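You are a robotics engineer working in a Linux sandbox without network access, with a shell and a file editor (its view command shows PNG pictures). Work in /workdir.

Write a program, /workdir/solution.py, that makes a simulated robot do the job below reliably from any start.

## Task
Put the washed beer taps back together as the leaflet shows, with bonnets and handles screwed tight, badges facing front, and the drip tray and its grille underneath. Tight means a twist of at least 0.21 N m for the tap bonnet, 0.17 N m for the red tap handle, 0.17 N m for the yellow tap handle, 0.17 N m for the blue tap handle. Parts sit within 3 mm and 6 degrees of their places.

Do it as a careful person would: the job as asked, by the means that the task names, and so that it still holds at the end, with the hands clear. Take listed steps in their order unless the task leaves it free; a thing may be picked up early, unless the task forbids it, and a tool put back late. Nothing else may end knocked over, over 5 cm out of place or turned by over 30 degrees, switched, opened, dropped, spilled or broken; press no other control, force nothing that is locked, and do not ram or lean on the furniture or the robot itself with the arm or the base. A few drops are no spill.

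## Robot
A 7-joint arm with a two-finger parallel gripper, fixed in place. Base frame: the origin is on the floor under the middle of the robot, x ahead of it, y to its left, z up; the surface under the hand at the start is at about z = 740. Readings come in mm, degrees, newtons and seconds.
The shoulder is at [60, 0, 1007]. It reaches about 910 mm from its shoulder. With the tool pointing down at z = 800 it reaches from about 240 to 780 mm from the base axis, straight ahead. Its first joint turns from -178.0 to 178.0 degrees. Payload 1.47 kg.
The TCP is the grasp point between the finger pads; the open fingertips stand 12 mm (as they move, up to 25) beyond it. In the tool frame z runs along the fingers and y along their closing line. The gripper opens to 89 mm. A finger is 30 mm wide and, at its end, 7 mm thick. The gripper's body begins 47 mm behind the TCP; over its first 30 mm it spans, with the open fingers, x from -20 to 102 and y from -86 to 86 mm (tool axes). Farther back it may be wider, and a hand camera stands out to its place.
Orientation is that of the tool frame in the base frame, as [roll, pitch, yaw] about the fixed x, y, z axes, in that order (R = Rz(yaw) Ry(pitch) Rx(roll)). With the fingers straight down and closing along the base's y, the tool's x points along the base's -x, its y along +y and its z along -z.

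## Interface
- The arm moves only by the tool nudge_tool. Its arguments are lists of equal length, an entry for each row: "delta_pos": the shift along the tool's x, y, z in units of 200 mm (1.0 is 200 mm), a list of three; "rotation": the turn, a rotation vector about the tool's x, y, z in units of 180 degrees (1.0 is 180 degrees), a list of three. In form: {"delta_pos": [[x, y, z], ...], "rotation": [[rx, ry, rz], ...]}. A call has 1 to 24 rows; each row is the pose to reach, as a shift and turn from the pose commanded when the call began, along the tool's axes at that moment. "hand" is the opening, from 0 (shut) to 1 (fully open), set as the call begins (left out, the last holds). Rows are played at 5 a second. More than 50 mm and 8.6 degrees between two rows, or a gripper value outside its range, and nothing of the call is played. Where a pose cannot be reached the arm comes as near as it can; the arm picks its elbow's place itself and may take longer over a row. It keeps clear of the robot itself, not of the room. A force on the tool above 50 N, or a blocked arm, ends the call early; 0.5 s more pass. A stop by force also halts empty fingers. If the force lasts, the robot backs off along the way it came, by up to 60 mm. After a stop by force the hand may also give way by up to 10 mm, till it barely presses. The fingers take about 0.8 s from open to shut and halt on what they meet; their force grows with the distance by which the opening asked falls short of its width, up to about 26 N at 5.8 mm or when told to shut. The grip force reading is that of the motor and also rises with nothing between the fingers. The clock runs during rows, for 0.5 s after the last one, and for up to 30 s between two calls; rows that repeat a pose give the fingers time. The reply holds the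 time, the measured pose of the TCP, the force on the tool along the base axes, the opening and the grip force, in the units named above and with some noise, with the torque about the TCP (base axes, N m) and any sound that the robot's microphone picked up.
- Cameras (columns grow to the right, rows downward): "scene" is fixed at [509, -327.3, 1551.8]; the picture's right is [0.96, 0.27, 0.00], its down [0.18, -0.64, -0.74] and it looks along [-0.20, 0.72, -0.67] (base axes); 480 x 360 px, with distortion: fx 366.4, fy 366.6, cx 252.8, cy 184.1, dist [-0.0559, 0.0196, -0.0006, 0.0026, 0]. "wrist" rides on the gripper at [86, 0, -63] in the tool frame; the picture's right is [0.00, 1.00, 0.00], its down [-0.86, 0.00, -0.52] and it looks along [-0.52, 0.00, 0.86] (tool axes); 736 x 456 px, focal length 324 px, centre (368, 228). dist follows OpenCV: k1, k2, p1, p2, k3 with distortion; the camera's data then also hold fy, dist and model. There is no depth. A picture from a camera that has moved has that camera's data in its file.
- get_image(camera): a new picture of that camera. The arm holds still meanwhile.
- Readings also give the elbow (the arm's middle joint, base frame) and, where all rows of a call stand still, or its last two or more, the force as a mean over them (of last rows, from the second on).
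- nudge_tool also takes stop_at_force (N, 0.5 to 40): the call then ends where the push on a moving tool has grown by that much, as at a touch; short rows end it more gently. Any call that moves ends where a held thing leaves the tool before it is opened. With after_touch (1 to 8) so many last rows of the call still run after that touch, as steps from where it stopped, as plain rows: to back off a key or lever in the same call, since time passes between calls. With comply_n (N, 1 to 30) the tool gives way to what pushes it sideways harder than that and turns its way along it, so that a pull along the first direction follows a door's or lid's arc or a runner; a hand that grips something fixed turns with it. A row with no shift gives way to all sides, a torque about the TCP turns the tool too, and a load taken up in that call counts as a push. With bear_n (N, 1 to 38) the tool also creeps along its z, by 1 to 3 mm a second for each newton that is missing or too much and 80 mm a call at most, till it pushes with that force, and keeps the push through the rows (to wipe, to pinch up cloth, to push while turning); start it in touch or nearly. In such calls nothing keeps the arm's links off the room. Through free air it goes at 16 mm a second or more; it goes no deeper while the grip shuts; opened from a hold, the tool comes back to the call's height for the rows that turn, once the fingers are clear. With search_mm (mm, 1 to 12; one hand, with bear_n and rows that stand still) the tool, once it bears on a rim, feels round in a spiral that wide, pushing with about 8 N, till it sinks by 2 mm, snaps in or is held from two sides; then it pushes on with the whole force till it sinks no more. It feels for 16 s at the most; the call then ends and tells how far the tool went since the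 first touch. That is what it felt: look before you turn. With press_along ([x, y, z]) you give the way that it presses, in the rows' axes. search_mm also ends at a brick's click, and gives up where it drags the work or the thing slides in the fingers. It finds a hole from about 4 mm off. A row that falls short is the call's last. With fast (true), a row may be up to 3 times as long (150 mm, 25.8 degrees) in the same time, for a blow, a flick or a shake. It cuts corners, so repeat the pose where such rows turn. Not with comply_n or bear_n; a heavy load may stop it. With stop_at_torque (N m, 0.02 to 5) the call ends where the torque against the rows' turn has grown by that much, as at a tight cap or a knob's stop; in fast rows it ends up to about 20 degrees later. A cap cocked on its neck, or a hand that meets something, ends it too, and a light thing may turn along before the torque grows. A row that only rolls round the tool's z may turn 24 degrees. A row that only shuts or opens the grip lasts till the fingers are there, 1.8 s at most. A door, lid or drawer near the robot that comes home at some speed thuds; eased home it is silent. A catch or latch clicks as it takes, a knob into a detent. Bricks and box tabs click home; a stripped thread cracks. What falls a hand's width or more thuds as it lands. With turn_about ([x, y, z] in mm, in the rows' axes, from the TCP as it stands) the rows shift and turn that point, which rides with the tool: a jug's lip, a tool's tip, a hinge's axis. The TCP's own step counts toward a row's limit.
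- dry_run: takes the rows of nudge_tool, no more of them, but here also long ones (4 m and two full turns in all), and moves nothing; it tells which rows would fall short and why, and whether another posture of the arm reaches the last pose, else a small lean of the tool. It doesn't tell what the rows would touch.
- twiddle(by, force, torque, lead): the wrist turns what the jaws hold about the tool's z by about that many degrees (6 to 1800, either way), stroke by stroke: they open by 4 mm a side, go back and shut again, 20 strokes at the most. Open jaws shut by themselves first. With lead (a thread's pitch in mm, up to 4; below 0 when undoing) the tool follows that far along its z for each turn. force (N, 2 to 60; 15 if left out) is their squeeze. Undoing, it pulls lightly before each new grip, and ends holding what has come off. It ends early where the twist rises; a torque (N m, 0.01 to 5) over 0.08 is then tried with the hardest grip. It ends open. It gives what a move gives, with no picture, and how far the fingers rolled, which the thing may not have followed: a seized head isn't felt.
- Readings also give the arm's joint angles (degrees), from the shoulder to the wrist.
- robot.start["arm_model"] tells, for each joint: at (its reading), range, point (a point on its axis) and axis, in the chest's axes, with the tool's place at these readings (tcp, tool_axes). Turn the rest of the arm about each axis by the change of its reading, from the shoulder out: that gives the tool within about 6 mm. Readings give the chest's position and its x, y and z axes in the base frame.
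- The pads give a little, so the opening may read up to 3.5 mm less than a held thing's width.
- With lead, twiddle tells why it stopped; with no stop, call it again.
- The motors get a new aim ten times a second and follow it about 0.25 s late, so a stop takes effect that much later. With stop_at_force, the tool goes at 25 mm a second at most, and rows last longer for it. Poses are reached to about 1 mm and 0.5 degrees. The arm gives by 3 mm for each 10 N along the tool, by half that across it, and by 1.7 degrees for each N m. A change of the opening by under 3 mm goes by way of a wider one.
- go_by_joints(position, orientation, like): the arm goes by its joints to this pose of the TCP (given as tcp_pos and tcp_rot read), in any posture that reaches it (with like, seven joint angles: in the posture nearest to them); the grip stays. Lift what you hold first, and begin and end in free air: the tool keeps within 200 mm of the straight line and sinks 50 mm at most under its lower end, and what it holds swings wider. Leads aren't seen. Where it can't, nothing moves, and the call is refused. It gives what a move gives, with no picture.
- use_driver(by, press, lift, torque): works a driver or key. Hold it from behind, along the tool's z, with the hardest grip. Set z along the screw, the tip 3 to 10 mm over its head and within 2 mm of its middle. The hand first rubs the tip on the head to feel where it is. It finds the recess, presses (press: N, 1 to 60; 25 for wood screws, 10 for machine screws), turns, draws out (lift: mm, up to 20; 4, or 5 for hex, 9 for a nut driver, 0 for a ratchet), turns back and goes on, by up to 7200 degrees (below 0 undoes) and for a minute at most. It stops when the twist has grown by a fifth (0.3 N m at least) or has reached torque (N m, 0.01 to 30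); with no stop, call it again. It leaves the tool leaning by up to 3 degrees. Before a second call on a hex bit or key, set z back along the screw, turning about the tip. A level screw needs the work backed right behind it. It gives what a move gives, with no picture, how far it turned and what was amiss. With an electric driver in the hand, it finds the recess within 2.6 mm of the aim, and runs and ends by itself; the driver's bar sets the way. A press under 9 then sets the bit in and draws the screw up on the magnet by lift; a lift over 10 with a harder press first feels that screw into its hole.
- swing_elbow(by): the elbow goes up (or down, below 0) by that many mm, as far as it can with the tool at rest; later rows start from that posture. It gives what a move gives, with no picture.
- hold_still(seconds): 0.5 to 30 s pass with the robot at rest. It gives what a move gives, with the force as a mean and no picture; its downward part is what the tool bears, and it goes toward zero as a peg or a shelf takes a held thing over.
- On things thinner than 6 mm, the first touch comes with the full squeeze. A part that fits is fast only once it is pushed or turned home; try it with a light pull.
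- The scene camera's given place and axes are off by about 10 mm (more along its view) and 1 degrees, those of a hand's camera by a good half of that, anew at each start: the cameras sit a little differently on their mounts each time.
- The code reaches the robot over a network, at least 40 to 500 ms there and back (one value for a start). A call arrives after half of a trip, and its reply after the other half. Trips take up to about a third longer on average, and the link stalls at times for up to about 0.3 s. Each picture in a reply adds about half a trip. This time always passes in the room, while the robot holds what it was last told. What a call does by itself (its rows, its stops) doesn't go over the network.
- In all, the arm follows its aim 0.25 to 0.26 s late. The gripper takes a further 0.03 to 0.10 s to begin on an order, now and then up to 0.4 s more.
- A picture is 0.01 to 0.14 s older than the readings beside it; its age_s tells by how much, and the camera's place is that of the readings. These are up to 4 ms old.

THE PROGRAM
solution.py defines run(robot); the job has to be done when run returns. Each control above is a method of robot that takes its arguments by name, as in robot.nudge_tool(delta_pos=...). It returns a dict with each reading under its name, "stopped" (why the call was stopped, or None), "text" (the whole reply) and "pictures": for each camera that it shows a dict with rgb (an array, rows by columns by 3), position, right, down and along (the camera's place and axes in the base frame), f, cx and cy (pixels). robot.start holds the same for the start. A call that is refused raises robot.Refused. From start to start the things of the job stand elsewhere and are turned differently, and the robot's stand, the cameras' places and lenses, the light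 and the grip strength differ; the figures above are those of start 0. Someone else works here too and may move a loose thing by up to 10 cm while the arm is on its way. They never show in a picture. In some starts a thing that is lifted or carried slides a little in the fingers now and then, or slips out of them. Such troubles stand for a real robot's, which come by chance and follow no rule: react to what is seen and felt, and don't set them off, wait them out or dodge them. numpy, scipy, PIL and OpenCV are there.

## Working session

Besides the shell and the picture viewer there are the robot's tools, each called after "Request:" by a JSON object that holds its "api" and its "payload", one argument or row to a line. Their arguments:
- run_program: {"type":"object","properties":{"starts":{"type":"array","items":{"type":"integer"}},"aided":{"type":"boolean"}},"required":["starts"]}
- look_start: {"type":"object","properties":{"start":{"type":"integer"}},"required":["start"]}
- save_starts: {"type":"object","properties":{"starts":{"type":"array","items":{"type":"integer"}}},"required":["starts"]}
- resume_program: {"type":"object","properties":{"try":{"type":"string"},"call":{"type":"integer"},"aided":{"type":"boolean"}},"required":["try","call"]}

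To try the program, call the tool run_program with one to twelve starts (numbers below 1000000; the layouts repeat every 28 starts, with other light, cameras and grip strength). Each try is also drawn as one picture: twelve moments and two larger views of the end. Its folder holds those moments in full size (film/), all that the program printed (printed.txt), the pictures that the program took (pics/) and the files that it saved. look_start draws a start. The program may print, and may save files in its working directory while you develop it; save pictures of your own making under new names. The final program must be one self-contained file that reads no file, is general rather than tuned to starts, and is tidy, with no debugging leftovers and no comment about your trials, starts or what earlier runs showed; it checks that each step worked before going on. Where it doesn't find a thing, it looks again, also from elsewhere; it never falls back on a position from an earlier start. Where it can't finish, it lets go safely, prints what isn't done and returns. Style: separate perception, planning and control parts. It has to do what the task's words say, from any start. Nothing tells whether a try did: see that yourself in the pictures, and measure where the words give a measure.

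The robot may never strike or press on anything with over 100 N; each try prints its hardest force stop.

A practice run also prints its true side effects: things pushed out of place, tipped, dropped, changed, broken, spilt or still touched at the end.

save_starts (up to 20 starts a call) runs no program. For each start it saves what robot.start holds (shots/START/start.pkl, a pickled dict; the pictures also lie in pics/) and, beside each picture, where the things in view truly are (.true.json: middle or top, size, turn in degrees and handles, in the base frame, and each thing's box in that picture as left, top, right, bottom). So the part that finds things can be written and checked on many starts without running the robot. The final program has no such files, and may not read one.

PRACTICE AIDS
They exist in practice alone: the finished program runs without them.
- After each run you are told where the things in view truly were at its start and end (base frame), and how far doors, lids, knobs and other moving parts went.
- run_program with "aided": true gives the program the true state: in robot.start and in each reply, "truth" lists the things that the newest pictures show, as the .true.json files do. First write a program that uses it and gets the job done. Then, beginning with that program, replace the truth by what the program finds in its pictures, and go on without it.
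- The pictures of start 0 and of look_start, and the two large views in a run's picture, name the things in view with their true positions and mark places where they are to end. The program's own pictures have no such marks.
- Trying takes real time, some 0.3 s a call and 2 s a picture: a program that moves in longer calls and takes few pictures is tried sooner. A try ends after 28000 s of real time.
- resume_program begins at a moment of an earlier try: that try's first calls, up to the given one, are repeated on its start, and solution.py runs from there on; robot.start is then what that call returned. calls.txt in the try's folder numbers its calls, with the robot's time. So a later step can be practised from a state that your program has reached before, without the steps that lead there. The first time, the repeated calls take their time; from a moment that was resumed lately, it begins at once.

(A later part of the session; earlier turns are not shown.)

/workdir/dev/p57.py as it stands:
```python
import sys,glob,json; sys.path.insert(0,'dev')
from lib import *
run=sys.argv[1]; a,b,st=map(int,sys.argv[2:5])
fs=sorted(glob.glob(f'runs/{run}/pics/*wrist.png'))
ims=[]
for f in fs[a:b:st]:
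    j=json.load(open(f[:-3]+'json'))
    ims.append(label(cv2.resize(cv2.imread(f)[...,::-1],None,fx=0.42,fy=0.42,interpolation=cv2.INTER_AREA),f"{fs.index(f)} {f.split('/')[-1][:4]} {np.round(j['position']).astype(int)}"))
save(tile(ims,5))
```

View /workdir/runs/042_start1032/film.png

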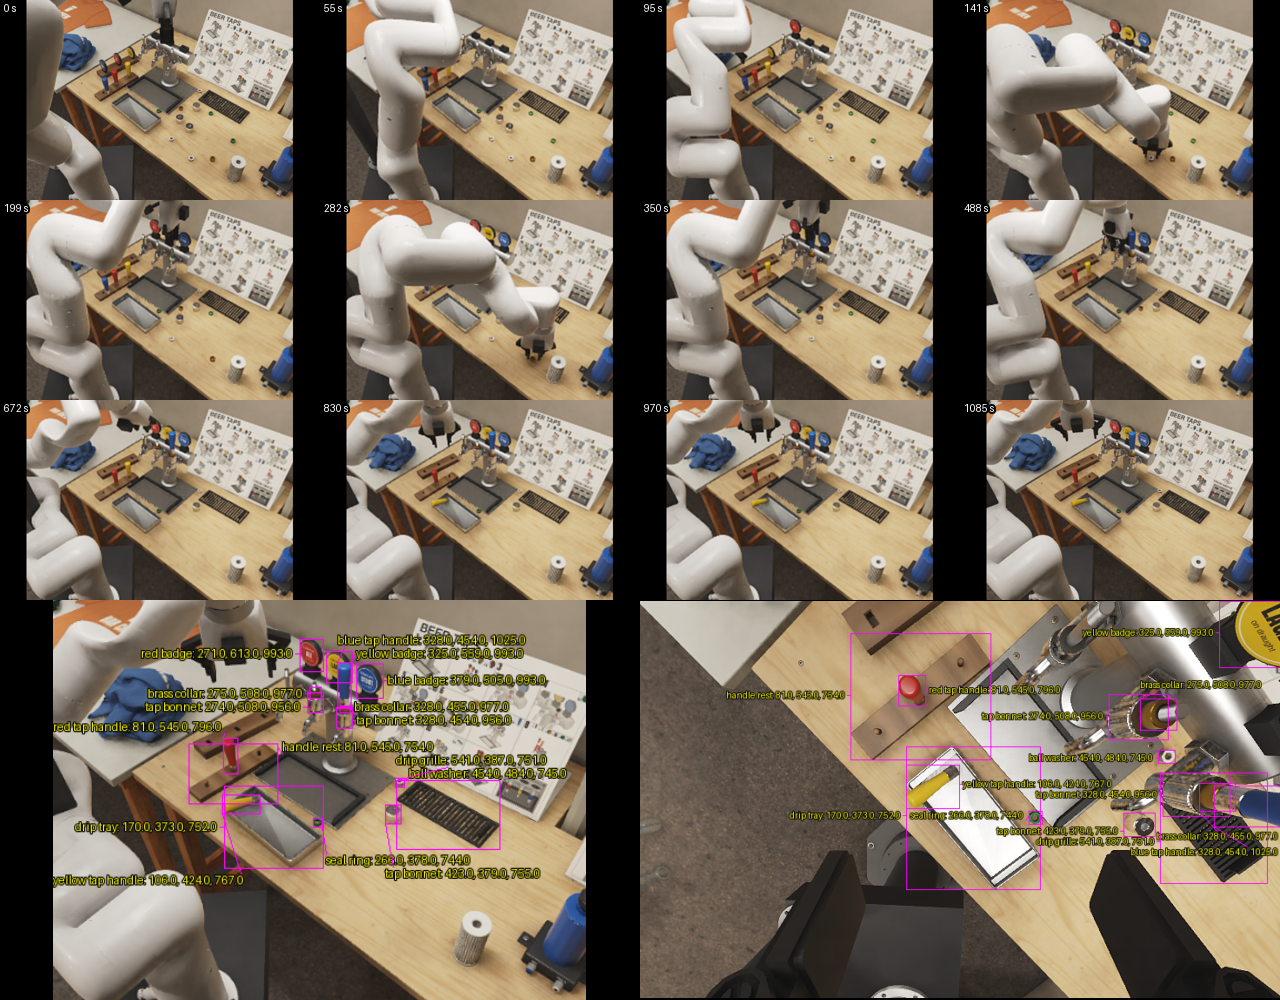

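View /workdir/runs/042_start1031/film.png

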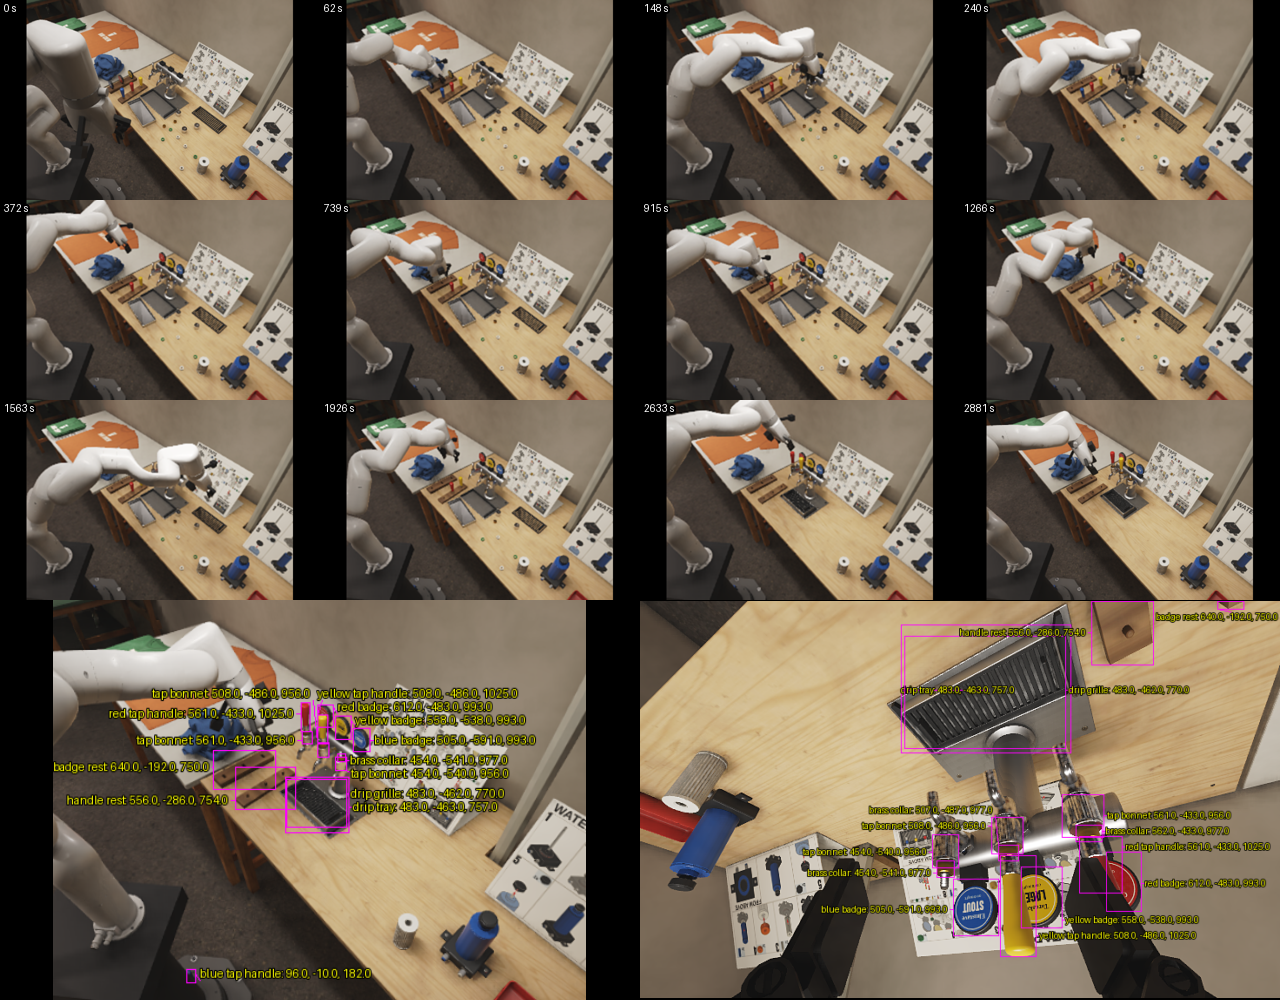

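View /workdir/runs/042_start1028/film.png

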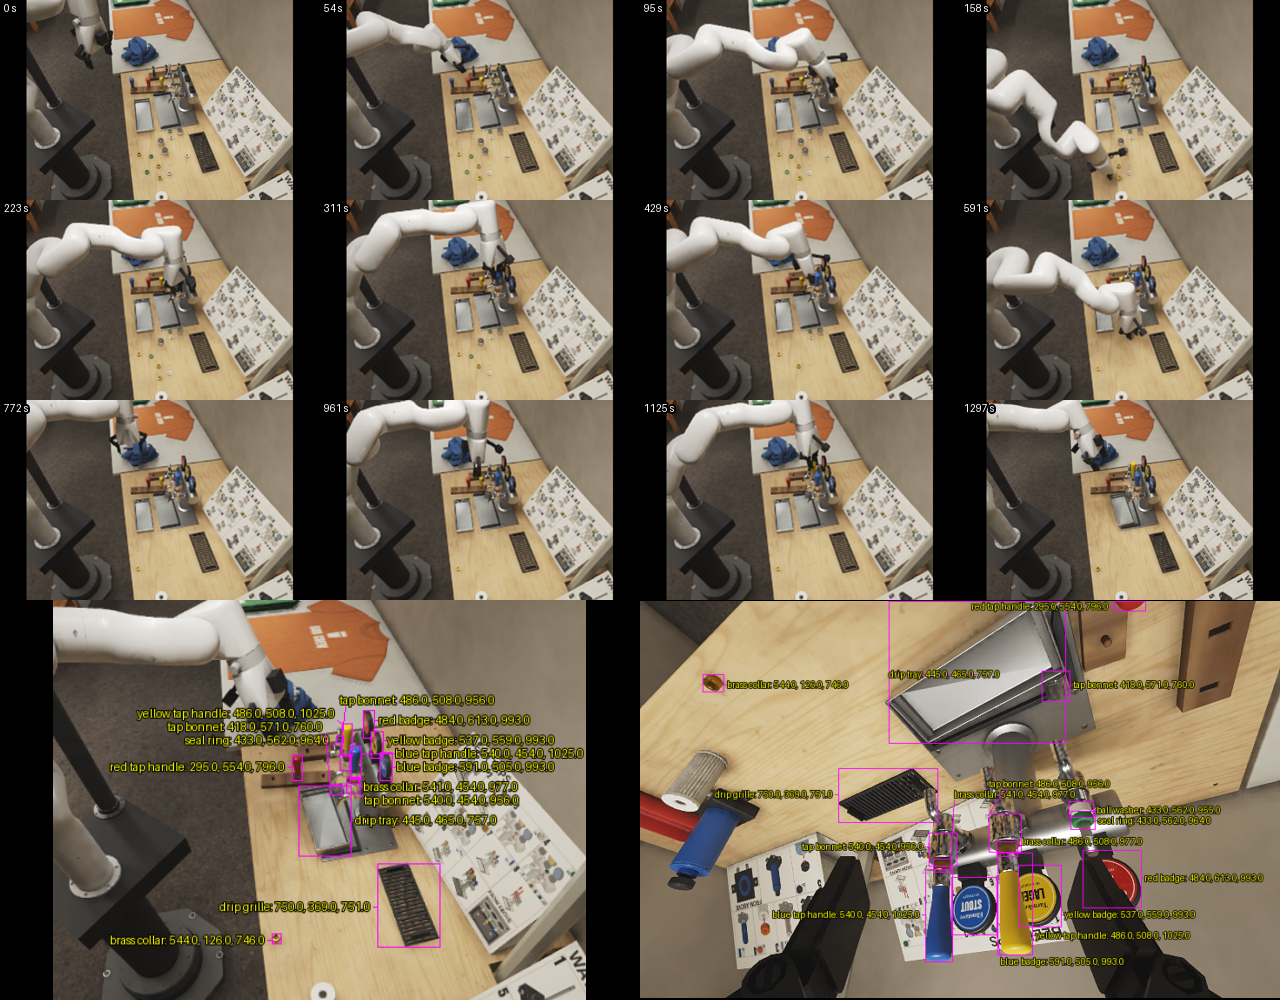

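```bash
cd /workdir && sed -n 150,330p runs/042_start1032/calls.txt | awk '{printf "%s:%s:%s ", $1,$2,substr($4,1,3)} END {print ""}'; ls runs/042_start1032/film; ls runs/042_start1032/pics | tr '\n' ' ' | sed 's/_wrist.json//g; s/[0-9]*_wrist.png//g'; sed -n 1,82p src/60_reach.py
```

```text
150:300.4:nud 151:303.6:nud 152:303.6:get 153:306.0:nud 154:307.4:nud 155:309.9:nud 156:311.3:nud 157:313.4:nud 158:315.0:nud 159:315.1:get 160:318.1:nud 161:318.2:get 162:321.2:nud 163:321.2:get 164:328.8:nud 165:329.7:nud 166:329.8:get 167:332.2:nud 168:333.6:nud 169:335.8:nud 170:339.2:nud 171:339.2:get 172:341.1:nud 173:343.0:nud 174:346.4:nud 175:347.6:nud 176:350.3:nud 177:353.8:nud 178:356.6:nud 179:360.2:nud 180:363.0:nud 181:366.4:nud 182:369.1:nud 183:372.5:nud 184:375.3:nud 185:378.6:nud 186:381.4:nud 187:383.3:nud 188:384.4:nud 189:386.2:nud 190:387.4:nud 191:389.9:nud 192:392.4:nud 193:394.2:nud 194:396.0:nud 195:397.8:nud 196:398.9:nud 197:400.7:nud 198:402.8:nud 199:406.6:nud 200:406.6:get 201:408.6:nud 202:409.8:nud 203:411.4:nud 204:415.9:nud 205:416.0:get 206:419.2:nud 207:421.1:nud 208:422.3:nud 209:424.2:nud 210:428.1:nud 211:433.0:nud 212:434.1:swi 213:434.2:get 214:436.2:nud 215:437.2:nud 216:438.5:nud 217:440.2:nud 218:445.8:nud 219:447.0:nud 220:447.0:get 221:449.8:nud 222:451.8:nud 223:452.9:nud 224:454.7:nud 225:456.7:nud 226:460.9:nud 227:460.9:get 228:463.4:nud 229:464.7:nud 230:466.8:nud 231:472.3:nud 232:473.4:nud 233:473.5:get 234:476.7:nud 235:478.0:nud 236:479.5:nud 237:480.9:nud 238:482.7:nud 239:484.7:nud 240:487.9:nud 241:489.1:nud 242:491.6:nud 243:495.4:nud 244:498.5:nud 245:501.6:nud 246:504.0:nud 247:507.1:nud 248:509.5:nud 249:512.5:nud 250:514.9:nud 251:518.0:nud 252:520.4:nud 253:523.4:nud 254:525.8:nud 255:528.5:nud 256:530.5:nud 257:532.2:nud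 258:533.4:nud 259:535.2:nud 260:537.0:nud 261:539.0:nud 262:540.8:nud 263:542.6:nud 264:544.0:nud 265:545.9:nud 266:548.7:nud 267:551.9:nud 268:553.1:swi 269:553.2:get 270:555.2:nud 271:556.4:nud 272:558.0:nud 273:565.1:nud 274:566.2:swi 275:566.3:get 276:568.7:nud 277:570.7:nud 278:571.8:nud 279:573.6:nud 280:575.7:nud 281:576.6:swi 282:578.6:nud 283:580.2:nud 284:581.0:swi 285:583.1:nud 286:584.0:swi 287:584.8:nud 288:585.7:swi 289:587.7:nud 290:588.5:nud 291:589.4:swi 292:590.3:nud 293:591.1:swi 294:592.0:nud 295:592.9:swi 296:597.5:nud 297:598.3:nud 298:599.2:swi 299:600.1:nud 300:601.0:swi 301:601.8:nud 302:602.7:swi 303:606.8:nud 304:607.7:swi 305:608.6:nud 306:609.4:nud 307:610.3:swi 308:611.2:nud 309:612.0:swi 310:613.1:nud 311:614.0:swi 312:619.4:nud 313:620.1:nud 314:621.0:swi 315:621.9:nud 316:622.7:swi 317:623.8:nud 318:624.7:swi 319:628.6:nud 320:629.4:nud 321:630.2:swi 322:631.1:nud 323:632.0:swi 324:632.8:nud 325:633.7:swi 326:637.3:nud 327:638.1:nud 328:639.1:swi 329:640.0:nud 330:640.9:swi 
00_0s.png
01_55s.png
02_95s.png
03_141s.png
04_199s.png
05_282s.png
06_350s.png
07_488s.png
08_672s.png
09_830s.png
10_970s.png
11_1085s.png
000_scene.json 000_scene.png 000  002  004  007  009  011  014  016  019  021  024  026  029  035  043  049  056  062  066  072  079  085  091  097  107  114  122  128  169  175  183  191  193  195  198  204  236  242  251  258  266  272  311  317  495  # ======================================================================================
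# Planning: what the arm can reach without touching anything
# ======================================================================================

SHOULDER = np.array([60.0, 0.0, 1007.0])
UPPER_ARM, FOREARM, FOREARM_BEND = 297.7, 351.2, 12.75
WRIST_LENGTH, WRIST_OFFSET = 246.8, 76.0
LONGEST_STRETCH, WIDEST_TWIST = 642.0, 155.0
BODY_MIDDLE, BODY_RADIUS, BODY_TOP = (-100.0, 0.0), 228.0, 1150.0
FULL_OPENING = 89.0
AMPLE, OUT_OF_REACH = 40.0, -99.0


@dataclass
class Posture:
    """The arm with its elbow up, for one tool pose; swivel, bend and twist are its last joints."""
    neck: np.ndarray
    wrist: np.ndarray
    forearm: np.ndarray
    stretch: float
    swivel: float
    bend: float
    twist: float

    @classmethod
    def of(cls, pose):
        axes, sign = pose.axes, -1 if pose.bent_up else 1
        along = axes[:, 2]
        neck = pose.point - WRIST_LENGTH * along
        outward = heading(bearing(neck - SHOULDER))
        for _ in range(6):
            wrist = neck - WRIST_OFFSET * outward
            span = wrist - SHOULDER
            stretch, side = np.sqrt(span @ span), bearing(span)
            cosine = (FOREARM ** 2 + stretch ** 2 - UPPER_ARM ** 2) / (2 * FOREARM * stretch)
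            slope = np.arcsin(span[2] / stretch) - np.arccos(min(cosine, 1.0)) - np.radians(FOREARM_BEND)
            forearm = np.cos(slope) * heading(side) + np.sin(slope) * UP
            outward = unit(outward + 2 * sign * unit(forearm - (forearm @ along) * along))
        below = np.sin(slope) * heading(side) - np.cos(slope) * UP
        swivel = bearing([sign * along @ below, sign * along @ heading(side + 90)])
        twist = bearing([outward @ axes[:, 0], -outward @ axes[:, 1]])
        level_twist = azimuth(pose.point) - pose.yaw - 180.0
        return cls(neck, wrist, forearm, stretch, swivel, sign * np.degrees(np.arccos(forearm @ along)),
                   level_twist + wrap(twist - level_twist))

    @property
    def possible(self):
        clear_of_body = np.linalg.norm(self.wrist[:2] - BODY_MIDDLE) > BODY_RADIUS or self.wrist[2] > BODY_TOP
        return (clear_of_body and 200 < self.stretch < LONGEST_STRETCH and abs(self.twist) < WIDEST_TWIST
                and abs(self.swivel) < 125 and (self.bend > 18 or self.bend < -6))

    @property
    def joints(self):
        return [azimuth(self.wrist), -10.0, 0.0, 100.0, self.swivel, self.bend, self.twist]

    @property
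    def balls(self):
        centres = [(self.neck + self.wrist) / 2] + [self.wrist - back * self.forearm for back in range(0, 250, 60)]
        return np.column_stack([centres, np.full(len(centres), 62.0)])


def azimuth(point):
    return bearing(point - SHOULDER)


def unwound(pose):
    """The same pose, with the whole turns of its yaw that suit the last joint's range."""
    middle = azimuth(pose.point) - 180.0
    return replace(pose, yaw=middle + wrap(pose.yaw - middle))


def postured(pose):
    """The same pose, with the wrist bent the other way if only that reaches it."""
    other = replace(pose, bent_up=not pose.bent_up)
    return other if not Posture.of(pose).possible and Posture.of(other).possible else pose


@lru_cache(maxsize=None)
def hand_balls(opening):
    """The fingers and the rest of the hand in the tool's frame, each with a margin."""
    tip, gap = fingertip_depth(opening), opening / 2
    fingers, rest = [], []
```

```bash
cd /workdir && ls runs/042_start1031/pics/*wrist.png | wc -l; python dev/p57.py 042_start1031 26 66 1; cp v/a.png v/b.png; ls runs/042_start1028/pics/*wrist.png | wc -l;  python dev/p57.py 042_start1028 44 64 1
```

```text
379
125
```

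View /workdir/v/b.png

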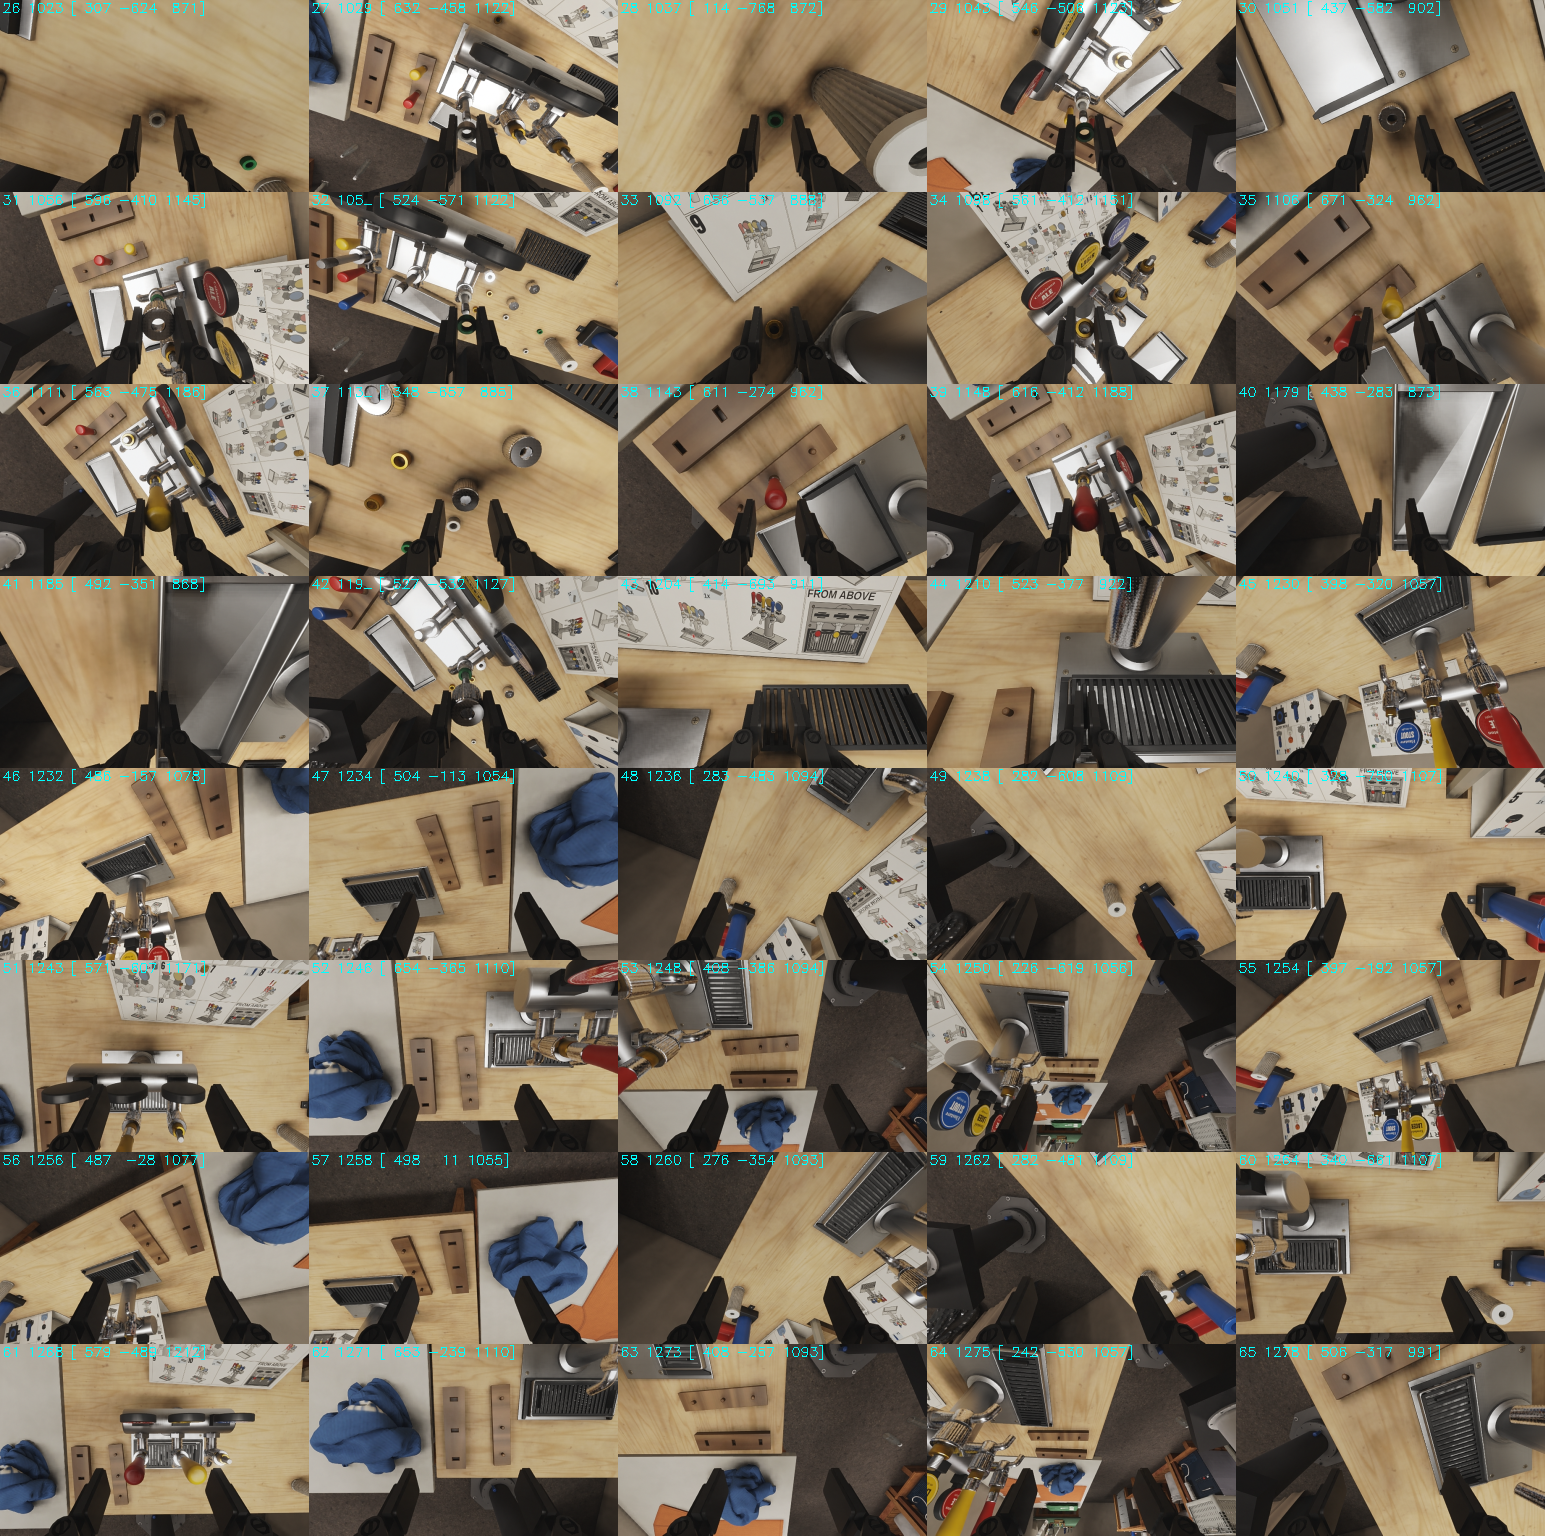

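```bash
cd /workdir && sed -i "s|pics/\*wrist.png'))|pics/*wrist.png'),key=lambda f:int(f.split('/')[-1].split('_')[0]))|" dev/p57.py && python dev/p57.py 042_start1031 32 62 1; cp v/a.png v/b.png; python dev/p57.py 042_start1028 72 92 1; cat dev/lib.py | head -60; cat runs/042_start1028/pics/002_wrist.json; sed -n 1,75p src/20_views.py
```

```text
import glob,pickle,json,sys,time
import numpy as np,cv2
np.set_printoptions(precision=2,suppress=True,linewidth=220)
for _f in sorted(glob.glob('/workdir/src/*.py')): exec(compile(open(_f).read(),_f,'exec'),globals())
def tool_of(r): return Frame(np.array(r['tcp_pos'],float),Rotation.from_euler('xyz',r['tcp_rot'],degrees=True).as_matrix())
def shot(i):
    s=pickle.load(open(f'/workdir/shots/{i}/start.pkl','rb'))
    return View(s['pictures']['wrist'],tool_of(s),s['opening'],Mount())
def truth(i): return json.load(open(f'/workdir/shots/{i}/pics/000_scene.true.json'))['things']
def tile(ims,n):
    ims=[np.dstack([i]*3) if i.ndim==2 else i for i in ims]
    h=max(i.shape[0] for i in ims); w=max(i.shape[1] for i in ims)
    ims=[np.pad(i,((0,h-i.shape[0]),(0,w-i.shape[1]),(0,0))) for i in ims]
    while len(ims)%n: ims.append(ims[0]*0)
    return np.vstack([np.hstack(ims[k:k+n]) for k in range(0,len(ims),n)])
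def save(im,n='a'): cv2.imwrite(f'/workdir/v/{n}.png',np.ascontiguousarray(im[...,::-1]))
def u8(x): return (np.clip(x,0,1)*255).astype(np.uint8)
def label(im,t):
    im=np.ascontiguousarray(im); cv2.putText(im,str(t),(2,12),0,0.45,(0,255,255),1); return im
def loadrun(path,cal=None):
    L=pickle.load(open(sorted(glob.glob(f'/workdir/runs/{path}*log.pkl' if path.endswith("/") else f'/workdir/runs/{path}*/log.pkl'))[-1] if not path.endswith('.pkl') else path,'rb')); m=Mount()
    V=[View(e['pic'],Frame(e['o'],e['a']),e['opening'],m) for e in L]
    for v,e in zip(V,L): v.e=e
    if cal: calibrate(m,V[:cal])
    for v in V: v.refresh()
    return V
def overlay(v,frame,shape,s=1,im=None,col=(0,255,0)):
    if im is None: im=cv2.resize(v.rgb,None,fx=s,fy=s,interpolation=cv2.INTER_CUBIC)
    o=shape(frame.inner(v.eye))
    for p in (v.project(frame.outer(o[:,:3]))+0.5)*s-0.5:
        if abs(p).max()<1e4: cv2.circle(im,(int(round(p[0])),int(round(p[1]))),0,col,-1)
    return im
SURV=[0,1,3,4,6,8,9,12,17,21,23,24,26]
def cached(i):
    err,T=pickle.load(open(f'/workdir/dev/cache/{i}.pkl','rb'))
    V=loadrun(f'00[89]_start{i}/')
    V[0].mount.error=err
    for v in V: v.refresh()
    return V[-7:],Frame(*T)
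def showlog(path,idx=None,crop=None,n=3,s=1.0,name='a'):
    V=loadrun(path)
    ims=[]
    for k,v in enumerate(V):
        if idx is not None and k not in idx: continue
        im=v.rgb if crop is None else v.rgb[crop[1]:crop[3],crop[0]:crop[2]]
        im=cv2.resize(im,None,fx=s,fy=s,interpolation=cv2.INTER_CUBIC if s>1 else cv2.INTER_AREA)
        ims.append(label(im,f"{k} {v.e.get('tag')}"))
    save(tile(ims,n),name); return V
def survey(i): return loadrun(f'0[12][890]_start{112+i}/')
def alltruth(V):
    out=[]
    for v in V:
        for t in v.e['truth'] or []:
            if not any(o['name']==t['name'] and np.linalg.norm(np.subtract(o['centre'],t['centre']))<3 for o in out): out.append(t)
    return out
LAY=[i for i in range(28) if i not in (17,19)]
def cached2(i):
    err,T=pickle.load(open(f'/workdir/dev/cache/s{i}.pkl','rb'))
    V=survey(i); V[0].mount.error=err
    for v in V: v.refresh()
{"position": [298.5, 148.2, 1234.1], "right": [0.3437, 0.9391, -0.0011], "down": [0.8029, -0.2933, 0.519], "along": [0.487, -0.1792, -0.8547], "f": 324.0, "cx": 368.0, "cy": 228.0, "age_s": 0.042}# ======================================================================================
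# Perception: pictures and the hand camera's calibration
# ======================================================================================

CAMERA_IN_TOOL = np.array([86.0, 0.0, -63.0])


def fingertip_depth(opening):
    """How far the fingertips stand beyond the TCP; the fingers swing on 55 mm links."""
    return float(np.sqrt(55.0 ** 2 - (opening / 2 - 9.0) ** 2) - 30.0)


class Mount:
    """How the hand camera really sits, as a correction of the place that its pictures state."""

    def __init__(self):
        self.error = np.zeros(6)
        self.offsets = []

    def note(self, stated, tool):
        self.offsets.append(stated.origin - tool.outer(CAMERA_IN_TOOL))

    def correct(self, stated, error=None):
        error = self.error if error is None else error
        origin = stated.outer(error[:3]) - np.median(self.offsets, axis=0)
        return Frame(origin, stated.axes @ turn_by(error[3:]))


class View:
    """A picture of the hand camera, with the tool's pose and opening at that time."""

    def __init__(self, picture, tool, opening, mount):
        self.rgb = np.ascontiguousarray(picture["rgb"], dtype=np.uint8)
        self.smooth = cv2.GaussianBlur(self.rgb.astype(np.float32), (0, 0), 0.6)
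        axes = np.array([picture["right"], picture["down"], picture["along"]], float).T
        self.stated = Frame(np.array(picture["position"], float), Rotation.from_matrix(axes).as_matrix())
        self.focal = float(picture["f"])
        self.centre = np.array([picture["cx"], picture["cy"]], float) - 0.5
        self.tool, self.opening, self.mount = tool, opening, mount
        mount.note(self.stated, tool)
        self.refresh()

    def refresh(self):
        self.camera = self.mount.correct(self.stated)
        self.eye = self.camera.origin
        self.clear = self._clear_of_fingers()

    def project(self, points):
        local = self.camera.inner(points)
        return self.centre + self.focal * local[..., :2] / np.maximum(local[..., 2:], 1e-3)

    def rays(self, pixels, camera=None):
        flat = (np.asarray(pixels, float) - self.centre) / self.focal
        local = np.concatenate([flat, np.ones_like(flat[..., :1])], axis=-1)
        return local @ (camera or self.camera).axes.T

    def on_level(self, pixels, z):
        rays = self.rays(pixels)
        return self.eye + rays * (z - self.eye[2]) / np.minimum(rays[..., 2:], -1e-3)

    def sample(self, image, pixels):
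        pixels = np.asarray(pixels, np.float32)
        grid = np.clip(pixels if pixels.ndim == 3 else pixels.reshape(1, -1, 2), -9, 9999)
        values = cv2.remap(image, grid, None, cv2.INTER_LINEAR)
        return values.reshape(pixels.shape[:-1] + image.shape[2:])

    def shows(self, points):
        """Which points lie in the picture and not behind a finger."""
        return self.sample(self.clear, self.project(points)) == 255

    def _clear_of_fingers(self):
        mask = np.full(self.rgb.shape[:2], 255, np.uint8)
        tip, gap = fingertip_depth(self.opening), self.opening / 2
        blocks = [((-1.5, 10.0), (tip + 2, tip - 20)), ((-1.5, 17.0), (tip - 14, tip - 50)),
                  ((-12.0, 43.0), (tip - 44, -60.0))]
```

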